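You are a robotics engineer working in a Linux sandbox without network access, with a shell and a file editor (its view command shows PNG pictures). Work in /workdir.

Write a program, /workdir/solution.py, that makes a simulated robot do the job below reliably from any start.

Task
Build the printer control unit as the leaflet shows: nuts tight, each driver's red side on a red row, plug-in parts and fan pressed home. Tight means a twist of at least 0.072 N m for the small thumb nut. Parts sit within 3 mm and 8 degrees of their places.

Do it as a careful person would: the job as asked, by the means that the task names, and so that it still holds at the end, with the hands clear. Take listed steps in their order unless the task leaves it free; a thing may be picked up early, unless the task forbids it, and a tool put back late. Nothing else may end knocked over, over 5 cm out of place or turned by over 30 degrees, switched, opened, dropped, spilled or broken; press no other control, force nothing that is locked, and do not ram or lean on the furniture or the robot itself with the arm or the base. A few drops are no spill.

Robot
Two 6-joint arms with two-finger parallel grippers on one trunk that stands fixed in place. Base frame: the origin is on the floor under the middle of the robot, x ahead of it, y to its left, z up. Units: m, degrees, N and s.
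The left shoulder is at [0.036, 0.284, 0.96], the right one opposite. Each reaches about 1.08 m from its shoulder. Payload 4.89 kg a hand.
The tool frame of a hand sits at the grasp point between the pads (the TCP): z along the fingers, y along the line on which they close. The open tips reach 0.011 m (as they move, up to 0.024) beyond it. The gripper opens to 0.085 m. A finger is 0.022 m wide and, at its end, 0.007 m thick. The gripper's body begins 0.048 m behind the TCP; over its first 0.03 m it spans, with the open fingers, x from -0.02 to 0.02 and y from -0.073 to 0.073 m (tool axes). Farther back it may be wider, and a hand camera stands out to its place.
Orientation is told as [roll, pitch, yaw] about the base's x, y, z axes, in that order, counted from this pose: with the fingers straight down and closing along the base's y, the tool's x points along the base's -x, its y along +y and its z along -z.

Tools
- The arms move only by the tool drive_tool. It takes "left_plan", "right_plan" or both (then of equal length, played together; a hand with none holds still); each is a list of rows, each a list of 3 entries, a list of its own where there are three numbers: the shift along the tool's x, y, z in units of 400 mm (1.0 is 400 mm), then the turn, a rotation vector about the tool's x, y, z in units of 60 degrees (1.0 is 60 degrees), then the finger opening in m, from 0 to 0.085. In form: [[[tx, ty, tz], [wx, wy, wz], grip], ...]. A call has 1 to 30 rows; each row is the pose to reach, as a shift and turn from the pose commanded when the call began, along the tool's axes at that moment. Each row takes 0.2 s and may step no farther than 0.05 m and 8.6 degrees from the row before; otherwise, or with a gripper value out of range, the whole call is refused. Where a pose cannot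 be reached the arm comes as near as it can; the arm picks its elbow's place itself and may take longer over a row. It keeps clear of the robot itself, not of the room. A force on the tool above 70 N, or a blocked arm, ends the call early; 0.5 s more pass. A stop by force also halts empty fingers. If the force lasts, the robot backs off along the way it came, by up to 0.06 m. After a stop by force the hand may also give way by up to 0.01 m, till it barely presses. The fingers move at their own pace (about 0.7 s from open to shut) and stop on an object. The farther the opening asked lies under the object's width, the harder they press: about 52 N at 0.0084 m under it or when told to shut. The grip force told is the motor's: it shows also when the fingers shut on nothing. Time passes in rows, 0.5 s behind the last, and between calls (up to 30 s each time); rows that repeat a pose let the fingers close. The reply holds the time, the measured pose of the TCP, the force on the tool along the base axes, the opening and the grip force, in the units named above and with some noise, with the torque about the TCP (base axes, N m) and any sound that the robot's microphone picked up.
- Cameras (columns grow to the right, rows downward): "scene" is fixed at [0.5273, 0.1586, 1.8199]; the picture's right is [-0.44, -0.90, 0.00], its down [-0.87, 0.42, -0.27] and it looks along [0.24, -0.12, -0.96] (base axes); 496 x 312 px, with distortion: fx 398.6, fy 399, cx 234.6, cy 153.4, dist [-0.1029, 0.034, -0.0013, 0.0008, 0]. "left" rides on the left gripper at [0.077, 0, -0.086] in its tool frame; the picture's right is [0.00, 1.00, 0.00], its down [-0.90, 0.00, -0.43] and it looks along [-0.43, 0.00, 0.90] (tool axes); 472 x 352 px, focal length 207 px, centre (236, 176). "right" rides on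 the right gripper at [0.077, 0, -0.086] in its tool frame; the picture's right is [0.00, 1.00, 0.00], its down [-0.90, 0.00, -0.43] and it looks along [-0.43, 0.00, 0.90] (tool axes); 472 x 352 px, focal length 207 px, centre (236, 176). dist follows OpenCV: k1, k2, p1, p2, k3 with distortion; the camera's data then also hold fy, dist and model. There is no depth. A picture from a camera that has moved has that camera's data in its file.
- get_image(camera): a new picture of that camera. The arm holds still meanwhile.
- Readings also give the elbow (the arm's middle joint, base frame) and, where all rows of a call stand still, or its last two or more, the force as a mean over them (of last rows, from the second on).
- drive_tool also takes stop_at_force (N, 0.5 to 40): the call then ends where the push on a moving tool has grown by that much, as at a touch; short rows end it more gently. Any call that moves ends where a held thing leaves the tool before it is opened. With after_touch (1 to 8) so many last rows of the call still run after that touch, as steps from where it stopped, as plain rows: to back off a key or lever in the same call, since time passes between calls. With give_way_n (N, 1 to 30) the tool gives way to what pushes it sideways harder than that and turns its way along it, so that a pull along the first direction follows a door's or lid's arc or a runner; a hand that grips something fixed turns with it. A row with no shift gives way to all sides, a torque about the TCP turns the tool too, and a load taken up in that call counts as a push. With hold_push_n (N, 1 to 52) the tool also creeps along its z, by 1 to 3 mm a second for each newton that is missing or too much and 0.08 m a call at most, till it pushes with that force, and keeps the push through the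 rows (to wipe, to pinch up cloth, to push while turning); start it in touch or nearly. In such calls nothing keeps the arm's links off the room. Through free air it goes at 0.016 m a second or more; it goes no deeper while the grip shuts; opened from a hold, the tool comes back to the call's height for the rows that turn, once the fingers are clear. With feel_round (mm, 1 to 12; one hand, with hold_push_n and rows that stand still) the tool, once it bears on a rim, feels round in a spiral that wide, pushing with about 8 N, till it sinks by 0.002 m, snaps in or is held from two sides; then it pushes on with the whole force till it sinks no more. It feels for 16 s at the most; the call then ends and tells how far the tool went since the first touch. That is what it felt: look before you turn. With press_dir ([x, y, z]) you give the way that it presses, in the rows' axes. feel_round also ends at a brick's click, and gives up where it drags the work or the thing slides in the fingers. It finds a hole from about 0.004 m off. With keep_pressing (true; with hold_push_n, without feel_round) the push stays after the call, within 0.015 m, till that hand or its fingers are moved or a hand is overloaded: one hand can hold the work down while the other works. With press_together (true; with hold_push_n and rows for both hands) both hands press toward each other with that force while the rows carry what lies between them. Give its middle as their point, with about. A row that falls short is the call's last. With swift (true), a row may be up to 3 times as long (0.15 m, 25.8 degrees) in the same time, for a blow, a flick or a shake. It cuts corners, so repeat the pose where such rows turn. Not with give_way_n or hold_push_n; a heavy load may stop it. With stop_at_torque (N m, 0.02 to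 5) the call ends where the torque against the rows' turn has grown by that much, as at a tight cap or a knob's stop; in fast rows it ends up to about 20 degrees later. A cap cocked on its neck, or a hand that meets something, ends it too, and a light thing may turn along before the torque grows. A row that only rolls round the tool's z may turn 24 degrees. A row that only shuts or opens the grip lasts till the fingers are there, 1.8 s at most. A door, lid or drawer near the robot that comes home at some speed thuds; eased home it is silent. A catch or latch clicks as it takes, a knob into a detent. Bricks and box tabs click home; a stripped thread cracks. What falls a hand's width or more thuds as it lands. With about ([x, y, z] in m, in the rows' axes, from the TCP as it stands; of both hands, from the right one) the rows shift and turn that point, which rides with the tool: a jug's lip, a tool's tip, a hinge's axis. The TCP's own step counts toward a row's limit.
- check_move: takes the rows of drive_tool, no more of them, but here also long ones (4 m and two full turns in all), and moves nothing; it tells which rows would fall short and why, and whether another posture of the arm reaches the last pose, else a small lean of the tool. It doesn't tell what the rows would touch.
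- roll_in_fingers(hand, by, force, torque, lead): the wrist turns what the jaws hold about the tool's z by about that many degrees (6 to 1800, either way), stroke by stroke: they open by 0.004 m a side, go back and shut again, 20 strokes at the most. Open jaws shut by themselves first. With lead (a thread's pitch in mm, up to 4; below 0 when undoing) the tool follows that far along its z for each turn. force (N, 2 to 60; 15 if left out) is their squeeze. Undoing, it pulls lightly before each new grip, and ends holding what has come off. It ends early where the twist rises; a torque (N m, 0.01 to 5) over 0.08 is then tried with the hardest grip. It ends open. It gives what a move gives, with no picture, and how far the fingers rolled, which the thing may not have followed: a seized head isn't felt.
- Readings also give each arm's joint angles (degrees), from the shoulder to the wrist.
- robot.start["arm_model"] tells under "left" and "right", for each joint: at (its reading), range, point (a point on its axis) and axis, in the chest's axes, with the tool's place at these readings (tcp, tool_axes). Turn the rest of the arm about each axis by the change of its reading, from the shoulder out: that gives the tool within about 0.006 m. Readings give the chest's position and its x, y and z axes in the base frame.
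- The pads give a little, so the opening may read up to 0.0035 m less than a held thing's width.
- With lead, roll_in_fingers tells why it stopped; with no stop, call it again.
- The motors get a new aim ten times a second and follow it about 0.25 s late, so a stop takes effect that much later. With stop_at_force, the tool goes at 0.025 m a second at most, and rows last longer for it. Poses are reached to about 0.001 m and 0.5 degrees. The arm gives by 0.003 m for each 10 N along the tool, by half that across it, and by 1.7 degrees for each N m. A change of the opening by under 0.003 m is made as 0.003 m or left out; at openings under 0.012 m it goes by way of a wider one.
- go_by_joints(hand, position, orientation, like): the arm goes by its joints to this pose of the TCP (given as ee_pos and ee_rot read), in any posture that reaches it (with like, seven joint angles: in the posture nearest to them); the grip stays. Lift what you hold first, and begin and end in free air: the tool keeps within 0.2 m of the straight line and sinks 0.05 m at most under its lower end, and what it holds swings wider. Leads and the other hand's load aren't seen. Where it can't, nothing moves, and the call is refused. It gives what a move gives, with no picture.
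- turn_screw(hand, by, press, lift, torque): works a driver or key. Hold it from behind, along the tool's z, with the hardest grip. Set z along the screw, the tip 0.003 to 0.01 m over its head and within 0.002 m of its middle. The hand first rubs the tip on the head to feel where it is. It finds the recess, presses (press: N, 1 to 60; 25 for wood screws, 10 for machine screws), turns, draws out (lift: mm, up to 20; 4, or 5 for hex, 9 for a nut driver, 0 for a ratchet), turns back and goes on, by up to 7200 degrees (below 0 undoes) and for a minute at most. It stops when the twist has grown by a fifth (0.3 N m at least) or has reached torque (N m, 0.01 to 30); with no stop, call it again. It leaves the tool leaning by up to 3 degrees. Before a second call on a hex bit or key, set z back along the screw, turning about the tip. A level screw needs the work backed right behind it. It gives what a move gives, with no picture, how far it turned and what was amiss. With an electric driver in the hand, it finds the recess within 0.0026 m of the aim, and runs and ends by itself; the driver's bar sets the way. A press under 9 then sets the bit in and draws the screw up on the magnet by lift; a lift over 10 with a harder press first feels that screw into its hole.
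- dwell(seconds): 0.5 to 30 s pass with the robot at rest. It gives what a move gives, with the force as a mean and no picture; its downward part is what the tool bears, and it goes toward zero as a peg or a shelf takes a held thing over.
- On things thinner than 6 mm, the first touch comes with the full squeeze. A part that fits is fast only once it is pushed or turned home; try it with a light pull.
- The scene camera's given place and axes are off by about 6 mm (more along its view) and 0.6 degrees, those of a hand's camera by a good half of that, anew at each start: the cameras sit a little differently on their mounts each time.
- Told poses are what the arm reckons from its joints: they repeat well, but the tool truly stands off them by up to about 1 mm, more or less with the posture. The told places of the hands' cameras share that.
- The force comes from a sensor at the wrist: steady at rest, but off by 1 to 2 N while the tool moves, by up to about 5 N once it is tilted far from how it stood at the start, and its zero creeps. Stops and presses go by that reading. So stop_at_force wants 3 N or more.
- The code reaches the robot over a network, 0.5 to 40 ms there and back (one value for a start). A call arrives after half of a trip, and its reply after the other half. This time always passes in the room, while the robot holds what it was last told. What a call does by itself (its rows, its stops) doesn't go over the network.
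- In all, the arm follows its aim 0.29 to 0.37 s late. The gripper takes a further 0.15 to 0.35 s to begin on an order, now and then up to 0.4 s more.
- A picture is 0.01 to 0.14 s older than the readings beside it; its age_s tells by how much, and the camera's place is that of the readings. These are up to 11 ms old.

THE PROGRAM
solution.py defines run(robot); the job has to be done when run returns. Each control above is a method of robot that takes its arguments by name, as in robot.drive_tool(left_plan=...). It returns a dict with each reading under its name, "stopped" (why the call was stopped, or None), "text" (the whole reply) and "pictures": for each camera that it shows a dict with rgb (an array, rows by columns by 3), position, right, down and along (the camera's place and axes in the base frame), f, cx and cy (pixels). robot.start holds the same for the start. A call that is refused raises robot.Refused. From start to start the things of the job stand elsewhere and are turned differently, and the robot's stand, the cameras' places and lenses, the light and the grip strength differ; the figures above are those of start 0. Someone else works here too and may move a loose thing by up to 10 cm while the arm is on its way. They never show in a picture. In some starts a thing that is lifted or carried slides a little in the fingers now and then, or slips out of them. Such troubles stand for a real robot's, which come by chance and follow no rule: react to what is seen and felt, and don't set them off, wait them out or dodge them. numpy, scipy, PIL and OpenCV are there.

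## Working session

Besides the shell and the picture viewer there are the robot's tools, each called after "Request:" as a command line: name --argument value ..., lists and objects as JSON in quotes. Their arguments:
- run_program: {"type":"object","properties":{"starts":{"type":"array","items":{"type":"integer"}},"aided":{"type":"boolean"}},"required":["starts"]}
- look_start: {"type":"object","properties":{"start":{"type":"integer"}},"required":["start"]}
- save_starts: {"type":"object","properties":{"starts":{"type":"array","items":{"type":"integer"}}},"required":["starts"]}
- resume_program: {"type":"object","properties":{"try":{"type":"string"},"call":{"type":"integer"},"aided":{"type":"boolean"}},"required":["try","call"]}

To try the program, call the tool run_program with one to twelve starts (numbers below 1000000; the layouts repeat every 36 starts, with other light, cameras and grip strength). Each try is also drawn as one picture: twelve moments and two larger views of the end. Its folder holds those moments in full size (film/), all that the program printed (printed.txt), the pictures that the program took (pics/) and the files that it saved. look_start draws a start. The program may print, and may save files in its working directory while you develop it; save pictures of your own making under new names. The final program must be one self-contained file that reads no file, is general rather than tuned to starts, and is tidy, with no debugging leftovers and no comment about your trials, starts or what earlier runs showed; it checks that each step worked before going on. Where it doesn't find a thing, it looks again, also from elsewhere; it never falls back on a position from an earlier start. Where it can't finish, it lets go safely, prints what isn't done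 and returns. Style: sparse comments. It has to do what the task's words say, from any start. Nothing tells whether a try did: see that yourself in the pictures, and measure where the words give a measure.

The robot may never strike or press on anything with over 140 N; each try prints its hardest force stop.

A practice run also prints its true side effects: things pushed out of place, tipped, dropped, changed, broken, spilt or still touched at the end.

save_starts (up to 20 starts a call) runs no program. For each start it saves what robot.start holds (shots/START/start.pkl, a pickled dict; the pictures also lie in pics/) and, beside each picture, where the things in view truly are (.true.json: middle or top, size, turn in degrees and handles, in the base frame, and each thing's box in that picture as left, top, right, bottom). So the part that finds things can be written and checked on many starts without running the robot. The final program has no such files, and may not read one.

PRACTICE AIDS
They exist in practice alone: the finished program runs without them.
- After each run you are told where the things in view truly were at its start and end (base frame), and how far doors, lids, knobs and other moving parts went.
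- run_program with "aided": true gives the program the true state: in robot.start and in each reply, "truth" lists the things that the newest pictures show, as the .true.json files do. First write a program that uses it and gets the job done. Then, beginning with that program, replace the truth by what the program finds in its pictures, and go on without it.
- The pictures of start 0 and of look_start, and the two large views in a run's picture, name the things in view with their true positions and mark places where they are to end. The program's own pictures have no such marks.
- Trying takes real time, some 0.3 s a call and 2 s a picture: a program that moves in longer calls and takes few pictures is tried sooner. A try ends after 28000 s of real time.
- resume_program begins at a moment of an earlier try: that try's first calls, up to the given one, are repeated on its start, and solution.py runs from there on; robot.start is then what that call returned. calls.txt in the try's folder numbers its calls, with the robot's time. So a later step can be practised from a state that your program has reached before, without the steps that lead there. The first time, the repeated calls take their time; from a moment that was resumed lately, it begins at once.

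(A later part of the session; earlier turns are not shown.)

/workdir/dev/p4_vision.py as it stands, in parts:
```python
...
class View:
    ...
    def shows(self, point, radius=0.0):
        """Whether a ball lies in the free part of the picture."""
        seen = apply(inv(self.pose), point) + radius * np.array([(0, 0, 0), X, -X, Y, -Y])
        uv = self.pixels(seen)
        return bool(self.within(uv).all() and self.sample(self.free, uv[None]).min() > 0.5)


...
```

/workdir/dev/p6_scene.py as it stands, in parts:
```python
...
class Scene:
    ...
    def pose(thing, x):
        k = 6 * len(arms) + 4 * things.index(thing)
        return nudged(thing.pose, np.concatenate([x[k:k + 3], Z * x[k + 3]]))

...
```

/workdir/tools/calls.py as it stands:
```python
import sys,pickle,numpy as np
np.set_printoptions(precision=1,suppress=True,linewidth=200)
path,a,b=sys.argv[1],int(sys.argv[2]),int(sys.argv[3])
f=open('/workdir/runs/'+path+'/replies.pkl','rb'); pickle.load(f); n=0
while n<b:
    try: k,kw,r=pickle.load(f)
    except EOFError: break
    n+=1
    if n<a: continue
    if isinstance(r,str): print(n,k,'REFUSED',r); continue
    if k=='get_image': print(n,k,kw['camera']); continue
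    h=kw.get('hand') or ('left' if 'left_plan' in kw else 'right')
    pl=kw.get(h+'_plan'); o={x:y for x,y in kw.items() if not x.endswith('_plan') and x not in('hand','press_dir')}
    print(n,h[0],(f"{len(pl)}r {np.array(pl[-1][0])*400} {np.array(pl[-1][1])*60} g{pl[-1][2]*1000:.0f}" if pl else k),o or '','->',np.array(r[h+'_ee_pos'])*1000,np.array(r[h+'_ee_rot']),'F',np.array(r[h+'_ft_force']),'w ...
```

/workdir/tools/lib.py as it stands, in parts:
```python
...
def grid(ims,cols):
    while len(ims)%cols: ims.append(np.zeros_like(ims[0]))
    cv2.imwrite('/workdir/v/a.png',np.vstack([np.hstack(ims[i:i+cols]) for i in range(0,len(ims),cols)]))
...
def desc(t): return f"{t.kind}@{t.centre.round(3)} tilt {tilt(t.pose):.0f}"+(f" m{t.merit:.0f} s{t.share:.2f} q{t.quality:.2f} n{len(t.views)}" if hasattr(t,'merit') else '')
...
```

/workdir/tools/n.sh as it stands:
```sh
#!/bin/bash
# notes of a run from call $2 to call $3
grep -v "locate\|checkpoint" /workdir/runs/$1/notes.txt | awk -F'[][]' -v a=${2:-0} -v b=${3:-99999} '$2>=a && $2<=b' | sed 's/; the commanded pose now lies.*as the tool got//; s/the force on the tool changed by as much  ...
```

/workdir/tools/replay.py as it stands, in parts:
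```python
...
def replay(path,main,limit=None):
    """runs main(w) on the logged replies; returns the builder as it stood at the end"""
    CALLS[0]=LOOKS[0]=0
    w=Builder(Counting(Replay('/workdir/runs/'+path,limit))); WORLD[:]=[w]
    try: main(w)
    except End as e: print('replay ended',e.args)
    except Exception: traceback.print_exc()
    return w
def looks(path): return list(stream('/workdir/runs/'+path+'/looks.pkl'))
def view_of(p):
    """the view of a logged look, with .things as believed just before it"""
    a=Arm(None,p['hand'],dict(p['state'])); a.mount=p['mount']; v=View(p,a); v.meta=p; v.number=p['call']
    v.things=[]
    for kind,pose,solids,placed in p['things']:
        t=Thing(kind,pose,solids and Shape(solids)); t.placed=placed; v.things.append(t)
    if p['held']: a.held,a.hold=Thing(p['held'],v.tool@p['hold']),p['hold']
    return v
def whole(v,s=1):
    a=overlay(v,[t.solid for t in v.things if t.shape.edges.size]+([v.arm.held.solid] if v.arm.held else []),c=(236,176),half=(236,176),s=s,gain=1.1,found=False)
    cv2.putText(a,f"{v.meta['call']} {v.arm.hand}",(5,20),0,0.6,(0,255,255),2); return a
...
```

View /workdir/v/a.png

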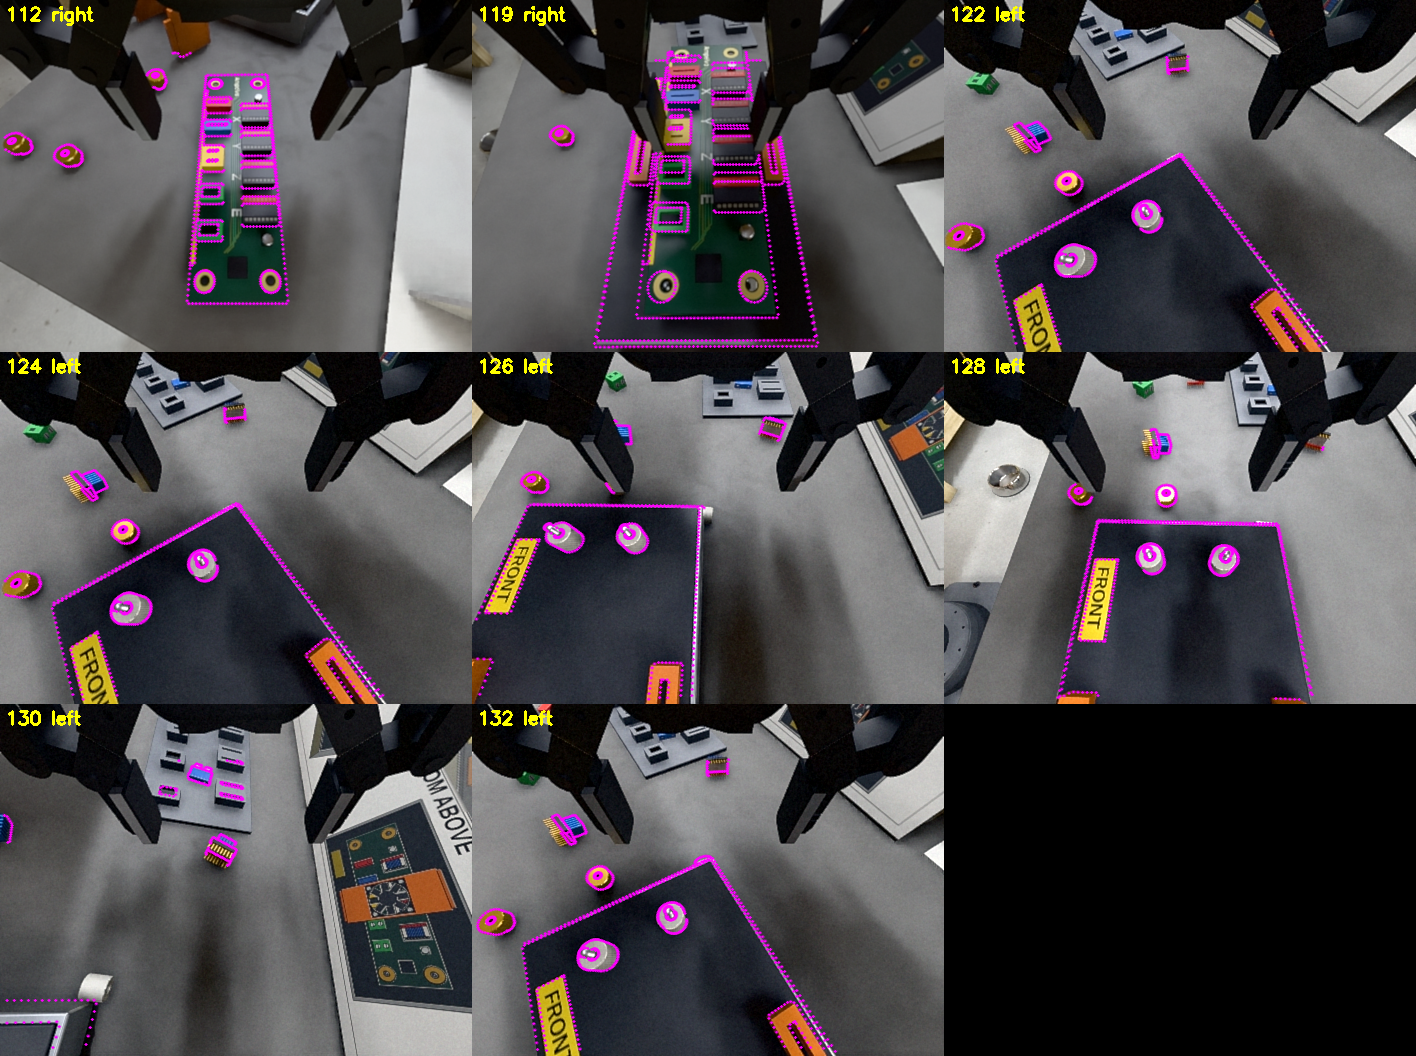

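```bash
cd /workdir && tools/n.sh 020_start18 95 900 150 | grep -v "grip width\|descent" | cut -c1-150 | head -190
```

```text
[96] hold board 25 q [0.72, 0.29, 0.43, 0.72, 0.29, 0.72] moved [-0.07 -0.07  0.25] [-0.  -0.4 -0. ]
[98] hold board 26 q [0.73, 0.29, 0.47, 0.73, 0.34, 0.72] moved [ 0.01 -0.   -0.02] [-0.  0. -0.]
[99] touch board 0.0 rise 0.1 [-0.1  0.3]
[101] === slot 5 nut
[111] hold nut 28 q [0.65, 0.64, 0.73, 0.71, 0.71, 0.56] moved [-0.16  0.04  0.1 ] [-0.  0.  0.]
[113] hold nut 29 q [0.65, 0.65, 0.73, 0.71, 0.7, 0.52] moved [-0.09  0.04  0.16] [-0.  0.  0.]
[115] touch nut 0.0 rise 3.5 [ 0.2 -0.3]
[118] rolled 360.0 None
[122] rolled 1410.0 None
[128]    | roll_in_fingers the twist at the wrist rose to the torque asked for 
[128] rolled 2161.0 the twist at the wrist rose to the torque asked for
[131] probe nut 0.0
[132] === slot 6 nut
[141] hold nut 33 q [0.61, 0.59, 0.66, 0.66, 0.66, 0.51] moved [-0.11 -0.03  0.18] [-0.  0. -0.]
[143] hold nut 34 q [0.59, 0.59, 0.61, 0.61, 0.61, 0.47] moved [-0.15 -0.01  0.14] [-0.  0.  0.]
[147] touch nut 0.0 rise 3.8 [0.5 0.3]
[150] rolled 360.0 None
[153] rolled 1400.0 None
[155] SETBACK nut Moved('the supply is not where it was') sight
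[257] SETBACK nut Setback('it could not be brought within reach') fetch
[303] hold nut 59 q [0.57, 0.56, 0.21, 0.61, 0.76, 0.5] moved [0.23 0.   0.15] [0.  7.6 0. ]
[305] hold nut 60 q [0.61, 0.61, 0.7, 0.68, 0.75, 0.51] moved [-0.03 -0.01 -0.05] [-0.   6.8  0. ]
[307] hold nut 61 q [0.67, 0.75, 0.74, 0.73, 0.76, 0.55] moved [-0.02  0.01  0.02] [0. 0. 0.]
[307] SETBACK nut Setback('it cannot be set in as it is held') aim
[322] hold nut 63 q [0.53, 0.51, 0.13, 0.59, 0.68, 0.44] moved [0.38 0.02 0.27] [ 0.   7.4 -0. ]
[324] hold nut 64 q [0.66, 0.7, 0.67, 0.67, 0.65, 0.51] moved [-0.18  0.    0.02] [0. 0. 0.]
[326] hold nut 65 q [0.55, 0.55, 0.64, 0.55, 0.71, 0.49] moved [-0.13 -0.   -0.1 ] [-0.   7.3  0. ]
[328] hold nut 66 q [0.61, 0.62, 0.69, 0.65, 0.74, 0.49] moved [-0.33 -0.03 -0.27] [-0.   6.5 -0. ]
[330] hold nut 67 q [0.69, 0.27, 0.74, 0.31, 0.69, 0.59] moved [-0.88 -0.01 -0.29] [ 0. -0. -0.]
[330] SETBACK nut Setback('it does not keep still in the fingers') aim
[405] hold nut 74 q [0.52, 0.49, 0.14, 0.56, 0.71, 0.46] moved [0.34 0.04 0.29] [ 0.   8.2 -0. ]
[407] hold nut 75 q [0.72, 0.71, 0.7, 0.7, 0.6, 0.57] moved [-0.    0.03  0.02] [ 0.  0. -0.]
[409] hold nut 76 q [0.71, 0.71, 0.69, 0.69, 0.58, 0.59] moved [0.02 0.02 0.02] [ 0. -0. -0.]
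[411] hold nut 77 q [0.55, 0.53, 0.71, 0.56, 0.74, 0.51] moved [-0.29  0.   -0.22] [-0.   7.2  0. ]
[413] hold nut 78 q [0.59, 0.64, 0.74, 0.65, 0.76, 0.5] moved [-0.41  0.01 -0.38] [-0.   6.7  0. ]
[413] SETBACK nut Setback('it does not keep still in the fingers') aim
[476] hold nut 84 q [0.56, 0.55, 0.12, 0.6, 0.71, 0.48] moved [0.91 0.07 0.62] [ 0.   7.5 -0. ]
[476] SETBACK nut Setback('it cannot be set in as it is held') aim
[482] === slot 7 nut
[491] hold nut 86 q [0.7, 0.68, 0.72, 0.7, 0.71, 0.61] moved [0.21 0.02 0.13] [-0.  0. -0.]
[493] hold nut 87 q [0.66, 0.66, 0.64, 0.62, 0.65, 0.57] moved [ 0.01  0.05 -0.01] [-0.  0. -0.]
[497] touch nut 0.0 rise 3.5 [1.  0.2]
[500] rolled 360.0 None
[504] rolled 1410.0 None
[508]    | roll_in_fingers the twist at the wrist rose to the torque asked for 
[508] rolled 2151.0 the twist at the wrist rose to the torque asked for
[511] probe nut -1.0
[512] === slot 8 nut
[533] hold nut 92 q [0.56, 0.53, 0.23, 0.62, 0.62, 0.47] moved [0.36 0.   0.21] [0. 0. 0.]
[535] hold nut 93 q [0.58, 0.55, 0.58, 0.58, 0.59, 0.48] moved [0.1  0.01 0.16] [ 0.  0. -0.]
[536] touch nut 0.0 rise 3.9 [ 0.1 -0.1]
[539] rolled 360.0 None
[542] rolled 1410.0 None
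[545]    | roll_in_fingers the twist at the wrist rose to the torque asked for 
[545] rolled 2150.0 the twist at the wrist rose to the torque asked for
[548] probe nut -0.2
[549] === slot 9 driver
[560] hold driver 97 q [0.24, 0.35, 0.28, 0.37, 0.22, 0.29] moved [ 0.2  -0.01  0.07] [-0.   0.1  0. ]
[565] handover touched False early -0.3 width 9.1 of 9.4 [0.7 2.6 2.3] [-0.2 -2.2 -0.2]
[572] hold driver 98 q [0.28, 0.12, 0.31, 0.34, 0.29, 0.38] moved [-0.19  0.01 -0.04] [ 0. -0.  0.]
[574] hold driver 99 q [0.3, 0.24, 0.02, 0.35, 0.32, 0.39] moved [0.   0.   0.05] [ 0. -0.  0.]
[576] touch driver 2.2 rise 6.7 [-0.   0.5]
[580] touch driver 0.0 rise 6.2 [0.4 0.4]
[581]    | stopped in row 3: it sank and bears again, or is held from two sides ['the right tool went since the first touch: [-0.0001, -0.0019, -0.006
[581]   felt: rise 0.0
[586] probe driver 0.3
[589] pressed 0.3 [0.2 0.5 1.3]
[590] === slot 10 driver
[601] hold driver 101 q [0.3, 0.32, 0.29, 0.32, 0.34, 0.24] moved [-0.4   0.03 -0.11] [-0.   0.8 -0. ]
[606] handover touched False early -0.0 width 9.1 of 9.4 [0.7 0.6 0.9] [-0.4  0.3  1.1]
[612] hold driver 102 q [0.49, 0.49, 0.01, 0.56, 0.52, 0.57] moved [1.08 0.01 0.27] [-0.   0.2  0. ]
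[614] hold driver 103 q [0.53, 0.3, 0.08, 0.63, 0.55, 0.62] moved [0.02 0.   0.  ] [-0.  0.  0.]
[618] touch driver -2.2 rise 7.5 [-0.2 -0.1]
[621] touch driver 0.0 rise 5.6 [-0.3 -0.3]
[622]    |  ['the right tool went since the first touch: [0.0003, -0.0002, -0.0008]']
[623]   felt: rise 4.5
[624]    |  ['heard: snap']
[625]   pushed: rise -5.6 [-1.3  4.5  3.8]
[630] probe driver -0.2
[632] pressed -0.3 [-0.5 -0.6  5.2]
[633] === slot 11 driver
[644] hold driver 105 q [0.57, 0.6, 0.23, 0.55, 0.49, 0.49] moved [ 0.91 -0.02  0.27] [-0.  -0.4  0.1]
[648] handover touched False early 0.2 width 9.1 of 9.4 [-0.4  0.6 -0.5] [1.1 0.  1.7]
[653] hold driver 106 q [0.51, 0.19, 0.46, 0.21, 0.48, 0.49] moved [-0.78 -0.01 -0.29] [-0.  0.  0.]
[655] hold driver 107 q [0.63, 0.28, 0.57, 0.57, 0.62, 0.6] moved [-0.09 -0.03  0.01] [ 0. -0. -0.]
[657] touch driver -2.2 rise 5.8 [ 0.3 -0.8]
[662] touch driver 0.0 rise 4.8 [0.2 0.8]
[663]    |  ['heard: snap']
[664]   pushed: rise -2.3 [0.4 1.8 5.9]
[669] probe driver 0.8
[672] pressed 0.8 [-1.4 -0.4  2.3]
[673] === slot 12 driver
[683] hold driver 109 q [0.43, 0.44, 0.37, 0.44, 0.37, 0.4] moved [-0.07  0.02 -0.06] [ 0.  0. -0.]
[688] handover touched False early 0.1 width 9.1 of 9.4 [1.2 1.  0.7] [-0.3 -0.8  0.9]
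[694] hold driver 110 q [0.51, 0.13, 0.52, 0.53, 0.5, 0.57] moved [-0.15  0.01  0.12] [-0.  -0.2  0. ]
[696] hold driver 111 q [0.53, 0.41, 0.52, 0.53, 0.51, 0.57] moved [-0.11  0.01  0.13] [-0.  -0.2  0. ]
[700] touch driver -2.2 rise 5.4 [0.1 1. ]
[703] touch driver 0.0 rise 5.5 [-0.1 -0.7]
[704]    |  ['the right tool went since the first touch: [0.0001, 0.0002, -0.0014]']
[705]   felt: rise 4.4
[706]    |  ['heard: snap']
[707]   pushed: rise -3.6 [-2.2 -2.1  1.7]
[712] probe driver -0.2
[714] pressed -0.3 [-0.2  0.4  3.1]
[715] === slot 13 red fuse
[724]    | stopped in row 15: the held thing left the tool 
[724] SETBACK red fuse Setback('the left arm did not arrive: stopped in row 15: the held thing left the tool; the commanded pose is now the measured o
[724] lost red fuse
[738] gone red fuse
[756] gone red fuse
[768] gone red fuse
[772] SETBACK red fuse Setback('it could not be made out well enough') pick
[785] gone red fuse
[799] gone red fuse
[803] SETBACK red fuse Setback('it could not be made out well enough') pick
[824] SETBACK red fuse Setback('the fingers did not get hold of it') take
[835] SETBACK red fuse Setback('the fingers did not get hold of it') take
[840] gone red fuse
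[851] SETBACK red fuse Setback('the fingers did not get hold of it') take
[851] memory MB 402 cpu 566
```

```bash
cd /workdir && tools/n.sh 020_start23 60 900 170 | grep -v "grip width\|descent\|hold standoff" | cut -c1-170 | head -150
```

```text
[93] gone standoff
[116] touch standoff 0.0 rise -0.2 [-0.1 -0. ]
[118] === slot 1 standoff
[130] touch standoff 0.0 rise -0.1 [ 0.4 -0. ]
[132] === slot 2 standoff
[147] touch standoff 0.0 rise 18.9 [-0.   0.1]
[148]    | stopped in row 3: it sank and bears again, or is held from two sides ['the right tool went since the first touch: [-0.0003, -0.0001, -0.0182]']
[148]   felt: rise 0.7
[150] === slot 3 standoff
[162] touch standoff 0.0 rise 18.1 [-0.1 -0.1]
[163]    | stopped in row 3: it sank and bears again, or is held from two sides ['the right tool went since the first touch: [-0.0005, -0.0003, -0.0183]']
[163]   felt: rise 0.0
[165] === slot 4 board
[190] hold board 49 q [0.6, 0.6, 0.59, 0.6, 0.59, 0.59] moved [ 0.18 -0.09  0.14] [-0.4  0.5  0.1]
[192] hold board 50 q [0.58, 0.58, 0.58, 0.58, 0.58, 0.58] moved [-0.04 -0.   -0.02] [-0.   0.1 -0. ]
[196] touch board 0.0 rise 0.5 [ 0.4 -0. ]
[198] === slot 5 nut
[207] hold nut 52 q [0.52, 0.48, 0.59, 0.55, 0.63, 0.45] moved [ 0.08 -0.01  0.2 ] [ 0.  0. -0.]
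[209] hold nut 53 q [0.51, 0.4, 0.56, 0.49, 0.58, 0.43] moved [-0.15  0.02  0.09] [-0.  0.  0.]
[210] touch nut 0.0 rise 3.7 [-0.  -0.7]
[213] rolled 360.0 None
[217] rolled 1410.0 None
[223]    | roll_in_fingers the twist at the wrist rose to the torque asked for 
[223] rolled 2176.0 the twist at the wrist rose to the torque asked for
[226] probe nut -0.1
[227] === slot 6 nut
[236] hold nut 57 q [0.7, 0.68, 0.7, 0.68, 0.66, 0.61] moved [0.05 0.03 0.06] [0. 0. 0.]
[238] hold nut 58 q [0.55, 0.5, 0.54, 0.55, 0.5, 0.48] moved [0.08 0.05 0.04] [-0.  0.  0.]
[241] touch nut 0.0 rise 5.0 [ 0.5 -0.6]
[242]    |  ['the right tool went since the first touch: [0.0001, 0.0, -0.0002]']
[243]   felt: rise 4.8
[246] hold nut 59 q [0.7, 0.68, 0.21, 0.69, 0.65, 0.63] moved [1.39 0.05 0.48] [-0.  0.  0.]
[248] hold nut 60 q [0.58, 0.55, 0.6, 0.6, 0.53, 0.51] moved [-0.02  0.04  0.06] [-0.  0.  0.]
[249] touch nut 0.0 rise 5.0 [-0.2 -0.3]
[250]    |  ['the right tool went since the first touch: [-0.0047, -0.0033, -0.0005]']
[250]   felt: rise 4.1
[253] rolled 360.0 None
[257] rolled 1410.0 None
[261]    | roll_in_fingers the twist at the wrist rose to the torque asked for 
[261] rolled 2150.0 the twist at the wrist rose to the torque asked for
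[264] probe nut -0.5
[265] === slot 7 nut
[274] hold nut 64 q [0.47, 0.44, 0.27, 0.49, 0.52, 0.41] moved [0.16 0.04 0.1 ] [-0.  0. -0.]
[276] hold nut 65 q [0.45, 0.43, 0.46, 0.45, 0.46, 0.39] moved [0.02 0.04 0.03] [-0.  0.  0.]
[280] touch nut 0.0 rise 4.4 [ 0.1 -0.4]
[283] rolled 360.0 None
[286] rolled 1410.0 None
[288] SETBACK nut Moved('the supply is not where it was') sight
[389] SETBACK nut Setback('it could not be brought within reach') fetch
[399] hold nut 87 q [0.65, 0.64, 0.19, 0.7, 0.72, 0.52] moved [0.76 0.01 0.34] [0. 0. 0.]
[401] hold nut 88 q [0.6, 0.57, 0.67, 0.62, 0.71, 0.49] moved [ 0.02 -0.01  0.04] [ 0.  0. -0.]
[403] hold nut 89 q [0.59, 0.57, 0.64, 0.6, 0.7, 0.49] moved [-0.16  0.01 -0.02] [-0.  0.  0.]
[405] hold nut 90 q [0.57, 0.55, 0.64, 0.58, 0.75, 0.48] moved [-0.3  -0.01 -0.13] [-0.   8.3 -0. ]
[407] hold nut 91 q [0.62, 0.09, 0.71, 0.09, 0.82, 0.47] moved [-1.44 -0.03 -1.12] [-0.   7.2  0. ]
[407] SETBACK nut Setback('it does not keep still in the fingers') aim
[422] hold nut 93 q [0.59, 0.55, 0.23, 0.61, 0.76, 0.48] moved [0.45 0.02 0.38] [0. 8. 0.]
[424] hold nut 94 q [0.77, 0.76, 0.73, 0.74, 0.66, 0.64] moved [ 0.07 -0.01  0.07] [ 0.  0. -0.]
[426] hold nut 95 q [0.73, 0.72, 0.75, 0.72, 0.71, 0.55] moved [-0.12 -0.02  0.03] [ 0.  0. -0.]
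[428] hold nut 96 q [0.62, 0.58, 0.74, 0.62, 0.8, 0.53] moved [-0.18  0.03 -0.11] [0.  7.6 0. ]
[430] hold nut 97 q [0.62, 0.62, 0.71, 0.62, 0.77, 0.48] moved [-0.54 -0.03 -0.47] [ 0.   6.9 -0. ]
[430] SETBACK nut Setback('it does not keep still in the fingers') aim
[457] hold nut 100 q [0.65, 0.62, 0.14, 0.7, 0.76, 0.5] moved [0.53 0.01 0.23] [-0.  0. -0.]
[459] hold nut 101 q [0.64, 0.59, 0.7, 0.68, 0.73, 0.48] moved [-0.02  0.01  0.04] [-0.  0.  0.]
[461] hold nut 102 q [0.65, 0.6, 0.73, 0.69, 0.8, 0.5] moved [-0.21  0.02 -0.12] [-0.  8.  0.]
[463] hold nut 103 q [0.6, 0.12, 0.75, 0.61, 0.8, 0.49] moved [-0.68 -0.02 -0.52] [-0.   7.5  0. ]
[465] hold nut 104 q [0.61, 0.18, 0.65, 0.19, 0.16, 0.5] moved [-2.58 -0.03 -0.96] [ 0. -0. -0.]
[465] SETBACK nut Setback('it does not keep still in the fingers') aim
[528] hold nut 110 q [0.67, 0.64, 0.17, 0.74, 0.72, 0.54] moved [0.61 0.   0.25] [-0.  0.  0.]
[530] hold nut 111 q [0.63, 0.58, 0.7, 0.65, 0.74, 0.48] moved [-0.1   0.    0.01] [-0.  0.  0.]
[532] hold nut 112 q [0.63, 0.58, 0.7, 0.68, 0.74, 0.49] moved [-0.02  0.    0.04] [-0.  0.  0.]
[534] hold nut 113 q [0.68, 0.16, 0.73, 0.68, 0.79, 0.49] moved [-0.62 -0.   -0.18] [-0.  0.  0.]
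[536] hold nut 114 q [0.69, 0.12, 0.77, 0.11, 0.79, 0.51] moved [-1.66 -0.02 -0.56] [ 0.  0. -0.]
[536] SETBACK nut Setback('it does not keep still in the fingers') aim
[541] === slot 8 nut
[550] hold nut 116 q [0.6, 0.58, 0.22, 0.58, 0.59, 0.52] moved [ 0.06 -0.05  0.02] [ 0.  0. -0.]
[552] hold nut 117 q [0.59, 0.53, 0.2, 0.59, 0.53, 0.5] moved [-0.05 -0.02  0.07] [ 0.  0. -0.]
[556] touch nut 0.0 rise 5.2 [ 0.5 -0.2]
[557]    |  ['the right tool went since the first touch: [-0.0004, -0.0001, -0.0002]']
[558]   felt: rise 5.1
[559] held fast
[562] rolled 360.0 None
[568] rolled 1410.0 None
[572]    | roll_in_fingers the twist at the wrist rose to the torque asked for 
[572] rolled 2151.0 the twist at the wrist rose to the torque asked for
[575] probe nut 1.5
[582]    | roll_in_fingers the twist at the wrist rose to the torque asked for 
[582] rolled 2151.0 the twist at the wrist rose to the torque asked for
[585] probe nut 0.7
[586] === slot 9 driver
[597] hold driver 122 q [0.4, 0.36, 0.39, 0.33, 0.3, 0.36] moved [-0.58 -0.03 -0.29] [-0.1 -0.5  0.1]
[601] handover touched False early 0.3 width 9.2 of 9.4 [-2.1  2.5  3.8] [ 0.1 -0.5  1.9]
[606] hold driver 123 q [0.38, 0.37, 0.37, 0.39, 0.37, 0.39] moved [ 1.26 -0.02  0.33] [ 0.   0.2 -0. ]
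[608] hold driver 124 q [0.37, 0.16, 0.42, 0.39, 0.36, 0.38] moved [ 0.06 -0.01  0.02] [ 0. -0. -0.]
[612] touch driver -2.2 rise 7.0 [-0.7  0.7]
[615] touch driver 0.0 rise 5.2 [0.1 0. ]
[617]   pushed: rise 0.2 [-2.3 -2.2 -1. ]
[618] hold driver 125 q [0.32, 0.32, 0.27, 0.36, 0.32, 0.35] moved [ 0.06 -0.01  0.03] [ 0. -0. -0.]
[623] probe driver 5.3
[626] SETBACK driver Setback('it is not home') fill
[627] SETBACK driver Setback('neither hand can get at its place') fetch
[627] SETBACK driver Setback('neither hand can get at its place') fetch
[627] SETBACK driver Setback('neither hand can get at its place') fetch
[627] SETBACK driver Setback('neither hand can get at its place') fetch
[627] memory MB 443 cpu 228
```

```bash
cd /workdir && sed -n 140,290p dev/p4_vision.py
```

```text
        share[:5, SIGNS.index('bright')] = 0.35
        share[[SIGNS.index('red'), SIGNS.index('warm')], SIGNS.index('orange')] = 0.45
        return np.minimum(np.tensordot(share, self.signs, 1), 255).astype(np.uint8).reshape(-1, self.size[0])

    @functools.lru_cache(maxsize=72)
    def blobs(self, sign):
        """Patches that show a sign: the pixels of each."""
        mask = (self.signs[SIGNS.index(sign)] > 127).astype(np.uint8)
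        mask = cv2.morphologyEx(mask, cv2.MORPH_CLOSE, np.ones((3, 3), np.uint8))
        count, labels, stats, _ = cv2.connectedComponentsWithStats(mask)
        return [np.argwhere(labels == k)[:, ::-1] for k in range(1, count) if stats[k, 4] >= 12]

    def shows(self, point, radius=0.0):
        """Whether a ball lies in the free part of the picture."""
        seen = apply(inv(self.pose), point) + radius * np.array([(0, 0, 0), X, -X, Y, -Y])
        uv = self.pixels(seen)
        return bool(self.within(uv).all() and self.sample(self.free, uv[None]).min() > 0.5)


def first_hit(things, rays):
    """Depth and colour that rays from the camera meet; things are (shape, pose in the camera)."""
    depth, tint = np.full(len(rays), np.inf), np.zeros(len(rays), int)
    for shape, T in things:
        centre = apply(T, shape.centre)
        some = np.flatnonzero(centre @ centre - (rays @ centre) ** 2 < shape.radius ** 2)
        if len(some):
            d, solid = shape.cast(inv(T)[:3, 3], rays[some] @ T[:3, :3])
            nearer = d < depth[some]
            depth[some[nearer]], tint[some[nearer]] = d[nearer], shape.tint[solid[nearer]]
    return depth, tint


def skin_counts(shape, poses, view):
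    """What each patch of the shape's skin counts in this view, for each pose."""
    _, normals, tint, counts = shape.skin
    sight = np.einsum('nij,ni->nj', poses[:, :3, :3], view.pose[:3, 3] - poses[:, :3, 3]) - shape.centre
    counts, bright = counts[(sight @ DIRECTIONS.T).argmax(1)], tint == TINT['white']
    counts[:, bright] *= ramp(poses[:, 2, :3] @ normals[bright].T, 0.1, 0.5)
    return counts


def agreement(shape, poses, views):
    """For each pose, the area in mm2 whose colour agrees less the area where it doesn't, and their sum."""
    points, _, tint, _ = shape.skin
    score, area = np.zeros((2, len(poses)))
    for view in views:
        T = (inv(view.pose) @ poses).astype(np.float32)
        seen = T[:, :3, :3] @ points.T + T[:, :3, 3:]
        scale = np.float32(view.f) / np.maximum(seen[:, 2], np.float32(1e-3))
        u, v = (seen[:, k] * scale + np.float32(view.centre[k]) for k in (0, 1))
        counts = skin_counts(shape, poses, view) * cv2.remap(view.free, u, v, cv2.INTER_NEAREST)
        rows = np.clip(v, 0, view.size[1] - 1) + SIGN_OF[tint] * view.size[1]
        shown = cv2.remap(view.evidence, u, rows.astype(np.float32), cv2.INTER_LINEAR) / np.float32(255)
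        score, area = score + 2 * (counts * (shown - BAR_OF[tint])).sum(1), area + counts.sum(1)
    return score, area


def climb(shape, T, views, spreads, rounds=5, count=48, along=np.eye(4)):
    """Random search round a pose for the best agreement; spreads are in mm and degrees, along the given axes."""
    spreads, random = np.array(spreads) * np.repeat((MM, DEG), 3), np.random.default_rng(1)
    for scale in 0.65 ** np.arange(rounds):
        steps = random.normal(size=(count, 6)) * spreads * scale @ np.kron(np.eye(2), along[:3, :3].T)
        steps[0] = 0
        poses = np.tile(T, (count, 1, 1))
        poses[:, :3, :3] = Rotation.from_rotvec(steps[:, 3:]).as_matrix() @ T[:3, :3]
        poses[:, :3, 3] = apply(T, shape.centre) + steps[:, :3] - poses[:, :3, :3] @ shape.centre
        score, area = agreement(shape, poses, views)
        T = poses[score.argmax()]
    return T, score.max(), score.max() / max(area[score.argmax()], 1)


def find_edges(view, shape, T, others, reach):
    """Looks for the shape's outline within reach pixels of where the pose T (in the camera) puts it."""
    points, out, solid, weight = shape.outline(inv(T)[:3, 3], (1.6 if shape.radius < 0.04 else 3) / view.f)
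    seen = apply(T, points)
    uv = view.pixels(seen)
    normal = unit(view.pixels(apply(T, points + out * 1e-4)) - uv)
    keep = view.within(uv, reach + 2) & (seen[:, 2] > 0.02)
    points, solid, weight, seen, uv, normal = (a[keep] for a in (points, solid, weight, seen, uv, normal))
    things, distance, inner = [(shape, T)] + others, np.linalg.norm(seen, axis=1), shape.tint[solid]
    depth_in, tint_in = first_hit(things, view.rays(uv - normal * 0.7))
    depth_out, outer = first_hit(things, view.rays(uv + normal * 1.0))
    keep = (tint_in == inner) & (outer != inner) & (depth_out > distance - 3 * MM) & (depth_in > distance - 6 * MM)
    if shape is not view.gripper:
        for side in BOTH:
            keep &= np.isinf(first_hit([(view.gripper, inv(view.arm.mount))], view.rays(uv + normal * side))[0])
    points, weight, uv, normal, inner, outer = (a[keep] for a in (points, weight, uv, normal, inner, outer))
    if not len(points):
        return points, uv, normal, weight, weight
    offsets = np.arange(-reach - 2, reach + 2.1, 0.5)
    profile = view.sample(view.image, uv[:, None] + normal[:, None] * offsets[:, None])
    profile = (profile * CHANNEL[inner, outer][:, None]).sum(-1).astype(np.float32)
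    slope = cv2.filter2D(profile, -1, np.array([[0.1, 0.25, 0.2, 0, -0.2, -0.25, -0.1]], np.float32))
    slope = np.where(UNSIGNED[inner, outer][:, None], np.abs(slope), slope)
    left, mid, right = slope[:, 2:-4], slope[:, 3:-3], slope[:, 4:-2]
    score = np.where((mid >= left) & (mid > right), mid, 0) * np.exp(-(offsets[3:-3] / reach) ** 2)
    best, row = score.argmax(1), np.arange(len(points))
    left, mid, right = left[row, best], mid[row, best], right[row, best]
    offset = offsets[3:-3][best] + 0.25 * (right - left) / np.maximum(2 * mid - left - right, 1e-6)
    strength = np.where(score[row, best] > 0, mid, 0)
    offset = np.where(strength > 0, offset, 0)
    return points, uv + normal * offset[:, None], normal, weight, strength ** 2 / (strength ** 2 + 6 ** 2)


class Fit:
    """Least squares on outlines.

    Each term is (view, shape, pose in that camera as a function of x, other things in the base frame).
    x has a zero-mean prior with the given spreads. quality is the share of the outline that was found.
    """

    def __init__(self, terms, spreads, reaches):
        def errors(x):
            return np.concatenate([((view.pixels(apply(pose(x), f[0])) - f[1]) * f[2]).sum(1)
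                                   for (view, _, pose, _), f in zip(terms, found)])

        x = np.zeros(len(spreads))
        for reach in reaches:
            found = [find_edges(view, shape, pose(x), [(s, inv(view.pose) @ T) for s, T in others], reach)
                     for view, shape, pose, others in terms]
            weight, clear = (np.concatenate([f[k] for f in found]) for k in (3, 4))
            error, step = errors(x), np.zeros(len(x))
            J = np.stack([(errors(x + change * 1e-3) - error) / 1e-3 for change in np.diag(spreads)], 1)
            for scale in reach * np.array([1, 0.6, 0.4, 0.3, 0.25]):
                w = weight * clear / (1 + ((error + J @ step) / scale) ** 2) ** 2
                step = -np.linalg.solve(J.T @ (J * w[:, None]) + np.eye(len(x)), J.T @ (w * error) + x / spreads)
            x = x + step * spreads
        self.x, self.support = x, (weight * clear * np.exp(-errors(x) ** 2 / 0.8)).sum()
        self.length = max(weight.sum(), 10)
        self.quality = self.support / self.length


def refine(shape, T, views, spreads, others=(), pivot=None, reaches=(4, 2.5, 2)):
    """Fits a pose to the outline. spreads, in mm and degrees, count along and about the pivot's axes."""
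    pivot = frame(apply(T, shape.centre)) if pivot is None else pivot
    rest = inv(pivot) @ T

    def moved(start):
        return lambda x: start @ frame(x[:3], rot(x[3:])) @ rest

    fit = Fit([(view, shape, moved(inv(view.pose) @ pivot), others) for view in views],
              np.array(spreads) * np.repeat((MM, DEG), 3), reaches)
    fit.pose = moved(pivot)(fit.x)
    return fit
```

```bash
cd /workdir && grep -h "locate" runs/020_start18/notes.txt | sed -n 1,40p | cut -c1-110 | awk '{printf "%s %s %.2f %d | ", $1,$3,$4,$5} END{print ""}'; grep -h "locate" runs/020_start23/notes.txt | cut -c1-110 | awk '{printf "%s %s %.2f %d | ", $1,$3,$4,$5} END{print ""}'; cat > /tmp/a1.py <<'E'
exec(open('/workdir/tools/replay.py').read())
ims=[]
for r,cs in (('020_start18',(152,155,303,322)),('020_start23',(285,288))):
  for p in looks(r):
    if p['call'] in cs: ims.append(whole(view_of(p)))
grid(ims,3)
E
python3 /tmp/a1.py; python3 tools/calls.py 020_start23 236 264 | cut -c1-200
```

```text
[35] 'supply', 0.79 161 | [37] 'supply', 0.81 163 | [50] 'supply', 0.78 158 | [52] 'supply', 0.80 154 | [64] 'supply', 0.78 146 | [66] 'supply', 0.83 146 | [78] 'supply', 0.79 160 | [80] 'supply', 0.82 162 | [96] 'supply', 0.71 98 | [98] 'supply', 0.77 102 | [111] 'supply', 0.88 147 | [113] 'supply', 0.87 146 | [120] 'supply', 0.87 157 | [124] 'supply', 0.70 68 | [141] 'supply', 0.78 155 | [143] 'supply', 0.80 157 | [152] 'supply', 0.78 157 | [303] 'supply', 0.79 129 | [305] 'supply', 0.78 129 | [307] 'supply', 0.83 124 | [322] 'supply', 0.80 154 | [324] 'supply', 0.82 139 | [326] 'supply', 0.78 131 | [328] 'supply', 0.86 138 | [330] 'supply', 0.90 138 | [405] 'supply', 0.81 156 | [407] 'supply', 0.84 149 | [409] 'supply', 0.84 148 | [411] 'supply', 0.81 135 | [413] 'supply', 0.89 141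 | [476] 'supply', 0.82 159 | [491] 'supply', 0.80 83 | [493] 'supply', 0.80 82 | [502] 'supply', 0.82 89 | [506] 'supply', 0.78 137 | [533] 'supply', 0.69 77 | [535] 'supply', 0.71 77 | [541] 'supply', 0.72 76 | [544] 'supply', 0.66 97 | [572] 'board', 0.75 357 | 
[108] 'supply', 0.73 134 | [110] 'supply', 0.73 124 | [112] 'supply', 0.73 132 | [127] 'supply', 0.72 119 | [129] 'supply', 0.71 113 | [141] 'supply', 0.80 143 | [143] 'supply', 0.83 164 | [159] 'supply', 0.81 147 | [161] 'supply', 0.81 140 | [190] 'supply', 0.69 66 | [192] 'supply', 0.78 95 | [207] 'supply', 0.70 89 | [209] 'supply', 0.72 98 | [215] 'supply', 0.69 93 | [219] 'supply', 0.84 157 | [236] 'supply', 0.74 88 | [238] 'supply', 0.74 85 | [246] 'supply', 0.73 87 | [248] 'supply', 0.72 83 | [255] 'supply', 0.73 85 | [259] 'supply', 0.72 132 | [274] 'supply', 0.81 127 | [276] 'supply', 0.83 117 | [285] 'supply', 0.85 134 | [399] 'supply', 0.80 114 | [401] 'supply', 0.82 114 | [403] 'supply', 0.77 120 | [405] 'supply', 0.81 117 | [407] 'supply', 0.79 130 | [422] 'supply', 0.81 115 | [424] 'supply', 0.79 129 | [426] 'supply', 0.79 130 | [428] 'supply', 0.80 131 | [430] 'supply', 0.81 132 | [457] 'supply', 0.82 117 | [459] 'supply', 0.82 119 | [461] 'supply', 0.81 118 | [463] 'supply', 0.78 130 | [465] 'supply', 0.81 130 | [528] 'supply', 0.85 118 | [530] 'supply', 0.81 118 | [532] 'supply', 0.81 117 | [534] 'supply', 0.84 117 | [536] 'supply', 0.82 117 | [550] 'supply', 0.81 111 | [552] 'supply', 0.82 111 | [564] 'supply', 0.80 105 | [570] 'supply', 0.64 72 | [578] 'supply', 0.79 90 | [606] 'board', 0.58 151 | [608] 'board', 0.57 153 | [618] 'board', 0.55 137 | 
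236 get_image right
237 r 3r [-0.8  0.9  6.8] [0.2 0.1 0.3] g0  -> [ 735.7 -227.7  817.5] [-0.2  0.   4.2] F [0. 0. 0.] w15.7 t 567.4  
238 get_image right
239 r 1r [-0.1 -0.8 -0.4] [-0.1 -0.2 -0.2] g0  -> [ 736.2 -229.2  817.2] [-0.2  0.   4.7] F [-0.2 -0.4  0.3] w15.7 t 568.4  
240 r 1r [ 0.2  0.7 -0.7] [-0.1 -0.2  0.3] g0  -> [ 735.6 -228.1  818.2] [ 0.2 -0.2  4.2] F [-0.5 -0.2  0.6] w15.7 t 569.3  
241 r 7r [-0.2 -0.4 10.3] [ 0.3  0.  -0.2] g0 {'stop_at_force': 5} -> [ 735.4 -229.1  814.4] [-0.4 -0.2  4.2] F [-0.5  0.4 -0.1] w15.7 t 570.6 stopped in row 4 (right h 
242 r 3r [0. 0. 0.] [-0. -0. -0.] g0 {'hold_push_n': 8, 'feel_round': 2} -> [ 735.5 -229.   814.2] [-0.4 -0.1  3.4] F [-6.  -5.1  9.8] w15.7 t 587.9  
243 r 1r [-0.  -0.  -4.4] [-0.  0. -0.] g0  -> [ 735.5 -229.   814.2] [-0.3 -0.1  4.4] F [-3.2 -4.9 -0.7] w15.7 t 588.8  
244 r 3r [-0.  -0.  -6.7] [ 0.  0. -0.] g0 {'stop_at_force': np.float64(7.3)} -> [ 736.1 -227.4  821.5] [ 0.1 -0.4  4.5] F [ 0.3 -0.5 -0.8] w15.7 t 590.1  
245 r 6r [ 0.3 -1.1 -3.4] [0.2 0.2 0.1] g0  -> [ 735.5 -228.8  825.2] [-0.3 -0.1  4.5] F [ 0.4 -0.6  0. ] w15.7 t 592.0  
246 get_image right
247 r 3r [-1.2  0.4  6.9] [-0.2 -0.   0.3] g0  -> [ 736.8 -228.4  817.9] [-0.3 -0.1  4. ] F [ 0.1 -0.6  0.9] w15.7 t 593.4  
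248 get_image right
249 r 6r [0.2 0.1 9.6] [-0.2 -0.1 -0.2] g0 {'stop_at_force': 5} -> [ 736.8 -228.7  814.8] [-0.4 -0.1  4. ] F [-0.2 -0.6  1. ] w15.7 t 594.8 stopped in row 4 (right h 
250 r 3r [ 0.  0. -0.] [-0. -0.  0.] g0 {'hold_push_n': 8, 'feel_round': 3} -> [ 731.9 -232.   813.9] [ 0.1 -0.3  1.4] F [ 5.   2.  -0.9] w15.7 t 612.1  
251 r 1r [0. 0. 0.] [0. 0. 0.] g22  -> [ 732.  -231.9  813.9] [ 0.1 -0.3  1.4] F [-0.2  0.   0.2] w21.3 t 614.3  
252 r 1r [-0.  0. -0.] [0. 0. 0.] g22  -> [ 732.  -231.9  813.9] [ 0.1 -0.3  1.4] F [-0.3  0.   0.2] w21.3 t 615.1  
253 r roll_in_fingers {'by': 360, 'force': 15, 'torque': 0.13, 'lead': 0.7} -> [ 730.2 -232.1  813.2] [0.4 0.3 1.6] F [ 0.  -0.8  0.5] w24.4 t 645.2  
254 r 4r [-4.9  3.2  2. ] [ 0.4 -0.3 -0. ] g25  -> [ 734.5 -229.1  811.5] [ 0.1 -0.2  1.6] F [-0.1 -0.7  0.8] w24.4 t 646.7  
255 get_image right
256 r 1r [ 3.7 -2.3  0.3] [0.1 0.2 0. ] g25  -> [ 731.2 -231.1  811.4] [-0.3  0.1  1.6] F [ 0.2 -0.2  0.6] w24.4 t 647.6  
257 r roll_in_fingers {'by': 1050, 'force': 15, 'torque': 0.13, 'lead': 0.1} -> [ 730.1 -232.1  809.5] [   0.    -0.4 -148.3] F [ 0.4 -0.6  1.5] w24.4 t 713.5  
258 r 4r [ 1.  -0.1 -1.7] [-0.   0.4  0. ] g25  -> [ 730.8 -231.5  811. ] [  -0.2    0.  -148.3] F [-0.5  0.2  0.2] w24.4 t 715.0  
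259 get_image right
260 r 1r [-1.4 -0.3 -0.7] [-0.2  0.   0. ] g25  -> [ 729.4 -232.   812.2] [   0.2    0.3 -148.3] F [ 0.2 -0.7 -0.5] w24.4 t 715.9  
261 r roll_in_fingers {'by': 1050, 'force': 15, 'torque': 0.13, 'lead': 0.1} -> [ 730.4 -232.1  811.2] [ -0.5  -0.8 -13.5] F [-0.1  0.4  0.1] w24.4 t 784.2 the twist at the wrist ro 
262 r 3r [ -0.2  -0.1 -16.3] [-0. -0. -0.] g24  -> [ 730.3 -232.1  827.3] [ -0.5  -0.8 -13.5] F [-0.6 -0.5  0.6] w24.4 t 785.5  
263 r 5r [ 0.8 -0.  -0.2] [-0.5  0.8 -0. ] g0  -> [ 729.5 -231.8  827.4] [  0.2   0.1 -13.5] F [0.4 0.3 0.3] w0.0 t 787.2  
264 r 7r [-0.  -0.2 15.4] [ 0.2 -0.1  0. ] g0 {'stop_at_force': 4} -> [ 729.4 -231.8  814.5] [ -0.2  -0.2 -13.5] F [-0.3 -0.6  1.4] w0.0 t 789.2 stopped in row 7 (right h 
```

View /workdir/v/a.png

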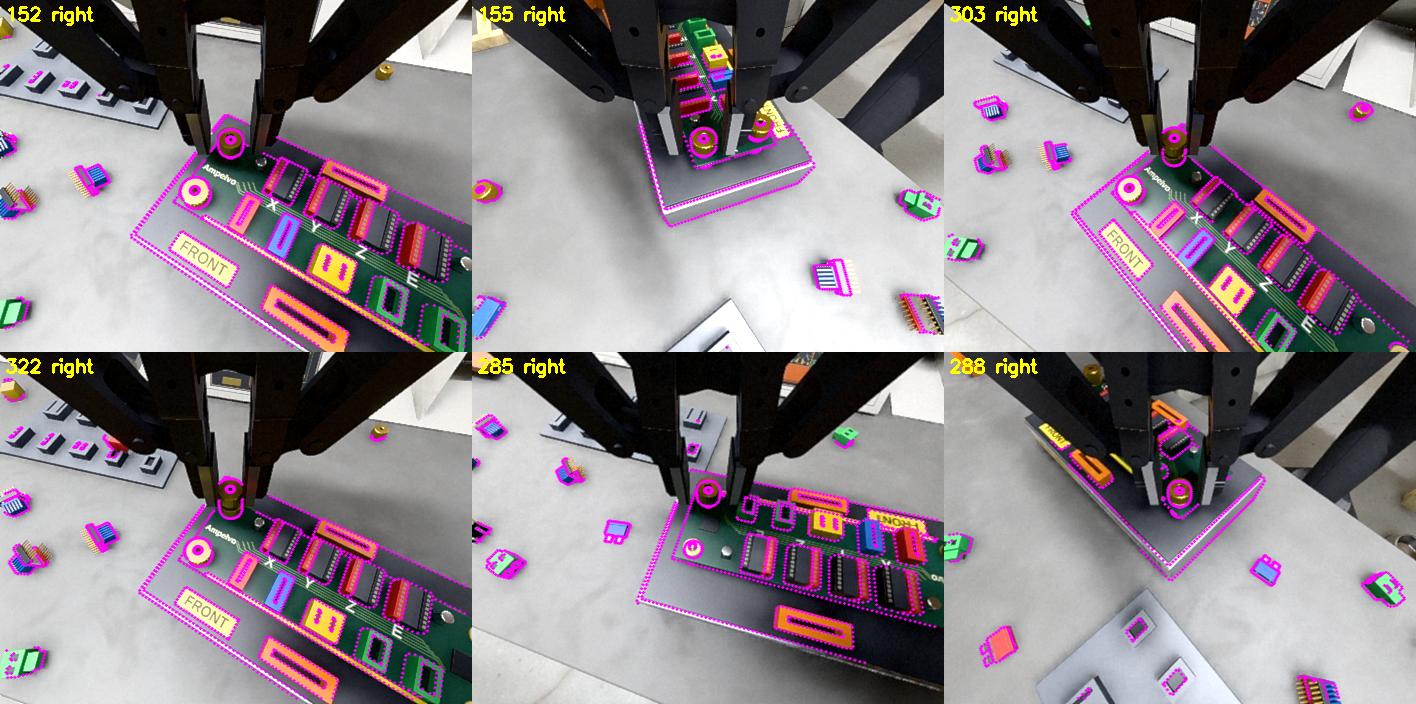

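```bash
cd /workdir && cat > /tmp/a1.py <<'E'
exec(open('/workdir/tools/replay.py').read())
ims=[]; P=np.array([0.762,0.115,0.759])
for p in looks('020_start18'):
    if p['call']>716:
        v=view_of(p); print(p['call'],p['hand'],p['held'],[desc(t) for t in v.things if t.kind in('red fuse','other')], [ (t['name'],np.round(t.get('middle',t.get('top')),3)) for t in p['truth'] if 'red' in t['name']] if p['truth'] else None)
        if len(ims)<9 and v.shows(P) and np.linalg.norm(v.pose[:3,3]-P)<0.25: ims.append(whole(v))
grid(ims,3)
E
python3 /tmp/a1.py | cut -c1-200 | head -50; tools/n.sh 020_start18 715 900 | cut -c1-140; python3 tools/calls.py 020_start18 718 725 | cut -c1-200
```

```text
[715] === slot 13 red fuse
[721] descent red fuse set lowest False touched False early 0.2 [-0.5 -0.8  0.2]
[722] grip width 5.6 of 5.2
[724]    | stopped in row 15: the held thing left the tool 
[724] SETBACK red fuse Setback('the left arm did not arrive: stopped in row 15: the held thing left the tool; the commanded pose is now the 
[724] lost red fuse
[738] gone red fuse
[756] gone red fuse
[768] gone red fuse
[772] SETBACK red fuse Setback('it could not be made out well enough') pick
[785] gone red fuse
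[799] gone red fuse
[803] SETBACK red fuse Setback('it could not be made out well enough') pick
[808] descent red fuse move lowest True touched True early 1.7 [ 0.4 -0.8  0. ]
[810] grip width 19.5 of 19.2
[821] descent red fuse pass lowest True touched True early 10.9 [-0.3 -0.5  1.5]
[822] grip width 31.7 of 18.3
[824] SETBACK red fuse Setback('the fingers did not get hold of it') take
[832] descent red fuse pass lowest True touched True early 9.0 [0.2 0.1 1.6]
[833] grip width 32.3 of 18.3
[835] SETBACK red fuse Setback('the fingers did not get hold of it') take
[840] gone red fuse
[848] descent red fuse move lowest True touched True early 8.2 [ 0.2 -0.2  1.3]
[849] grip width 33.3 of 19.2
[851] SETBACK red fuse Setback('the fingers did not get hold of it') take
[851] memory MB 402 cpu 566
718 get_image left
719 l 6r [-0.4  0.1 16. ] [-0.2 -0.2  0.5] g19  -> [845.7 152.1 795.3] [  1.3   4.8 -88. ] F [-0.8 -1.2  0. ] w19.2 t 2097.9  
720 l 1r [0. 0. 0.] [ 0. -0. -0.] g19  -> [845.7 152.1 795.4] [  1.3   4.8 -88. ] F [-0.9 -1.2  0.1] w19.2 t 2098.8  
721 l 6r [ 0.2 -0.5 17.9] [-0.2 -0.2  0. ] g19 {'stop_at_force': 4} -> [845.3 153.8 777.7] [  1.6   4.4 -88. ] F [-0.5 -0.8  0.2] w19.2 t 2100.7  
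722 l 1r [ 0.  0. -0.] [-0.  0. -0.] g0  -> [845.4 153.8 777.6] [  1.6   4.4 -88. ] F [-0.5 -0.8  0.1] w5.6 t 2102.2  
723 l 6r [  0.7   0.3 -27. ] [-0.  0. -0.] g0 {'stop_at_force': 6} -> [844.9 152.6 804.6] [  1.5   4.3 -88. ] F [-0.8 -0.8 -1.6] w5.6 t 2104.1  
724 l 19r [-148.6 -107.4  -45. ] [  4.2  -2.6 -71.5] g0  -> [754.6  16.4 851.2] [  0.6   0.  -25.2] F [-0.8 -0.2 -0.5] w0.0 t 2107.7 stopped in row 15 (left h 
725 l 30r [27.4  2.  33.6] [  38.9   -7.8 -141.1] g85  -> [730.3  30.4 817.5] [-15.8  25.7 116.3] F [ 1.2 -0.6  0.4] w85.1 t 2115.8  Traceback (most recent call last):
  File "/tmp/a1.py", line 5, in <module>
    v=view_of(p); print(p['call'],p['hand'],p['held'],[desc(t) for t in v.things if t.kind in('red fuse','other')], [ (t['name'],np.round(t.get('middle',t.get('top')),3)) for t in p['truth'] if 'red' in t['name']] if p['truth'] else None)
                                                                                                                                 ~~~~~~~~^^^^^^^^^^^^^^^^^^^^^^^^^^^^^^^^
    return _wrapfunc(a, 'round', decimals=decimals, out=out)
    return _wrapit(obj, method, *args, **kwds)
    result = getattr(arr, method)(*args, **kwds)
TypeError: unsupported operand type(s) for *: 'NoneType' and 'float'
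```

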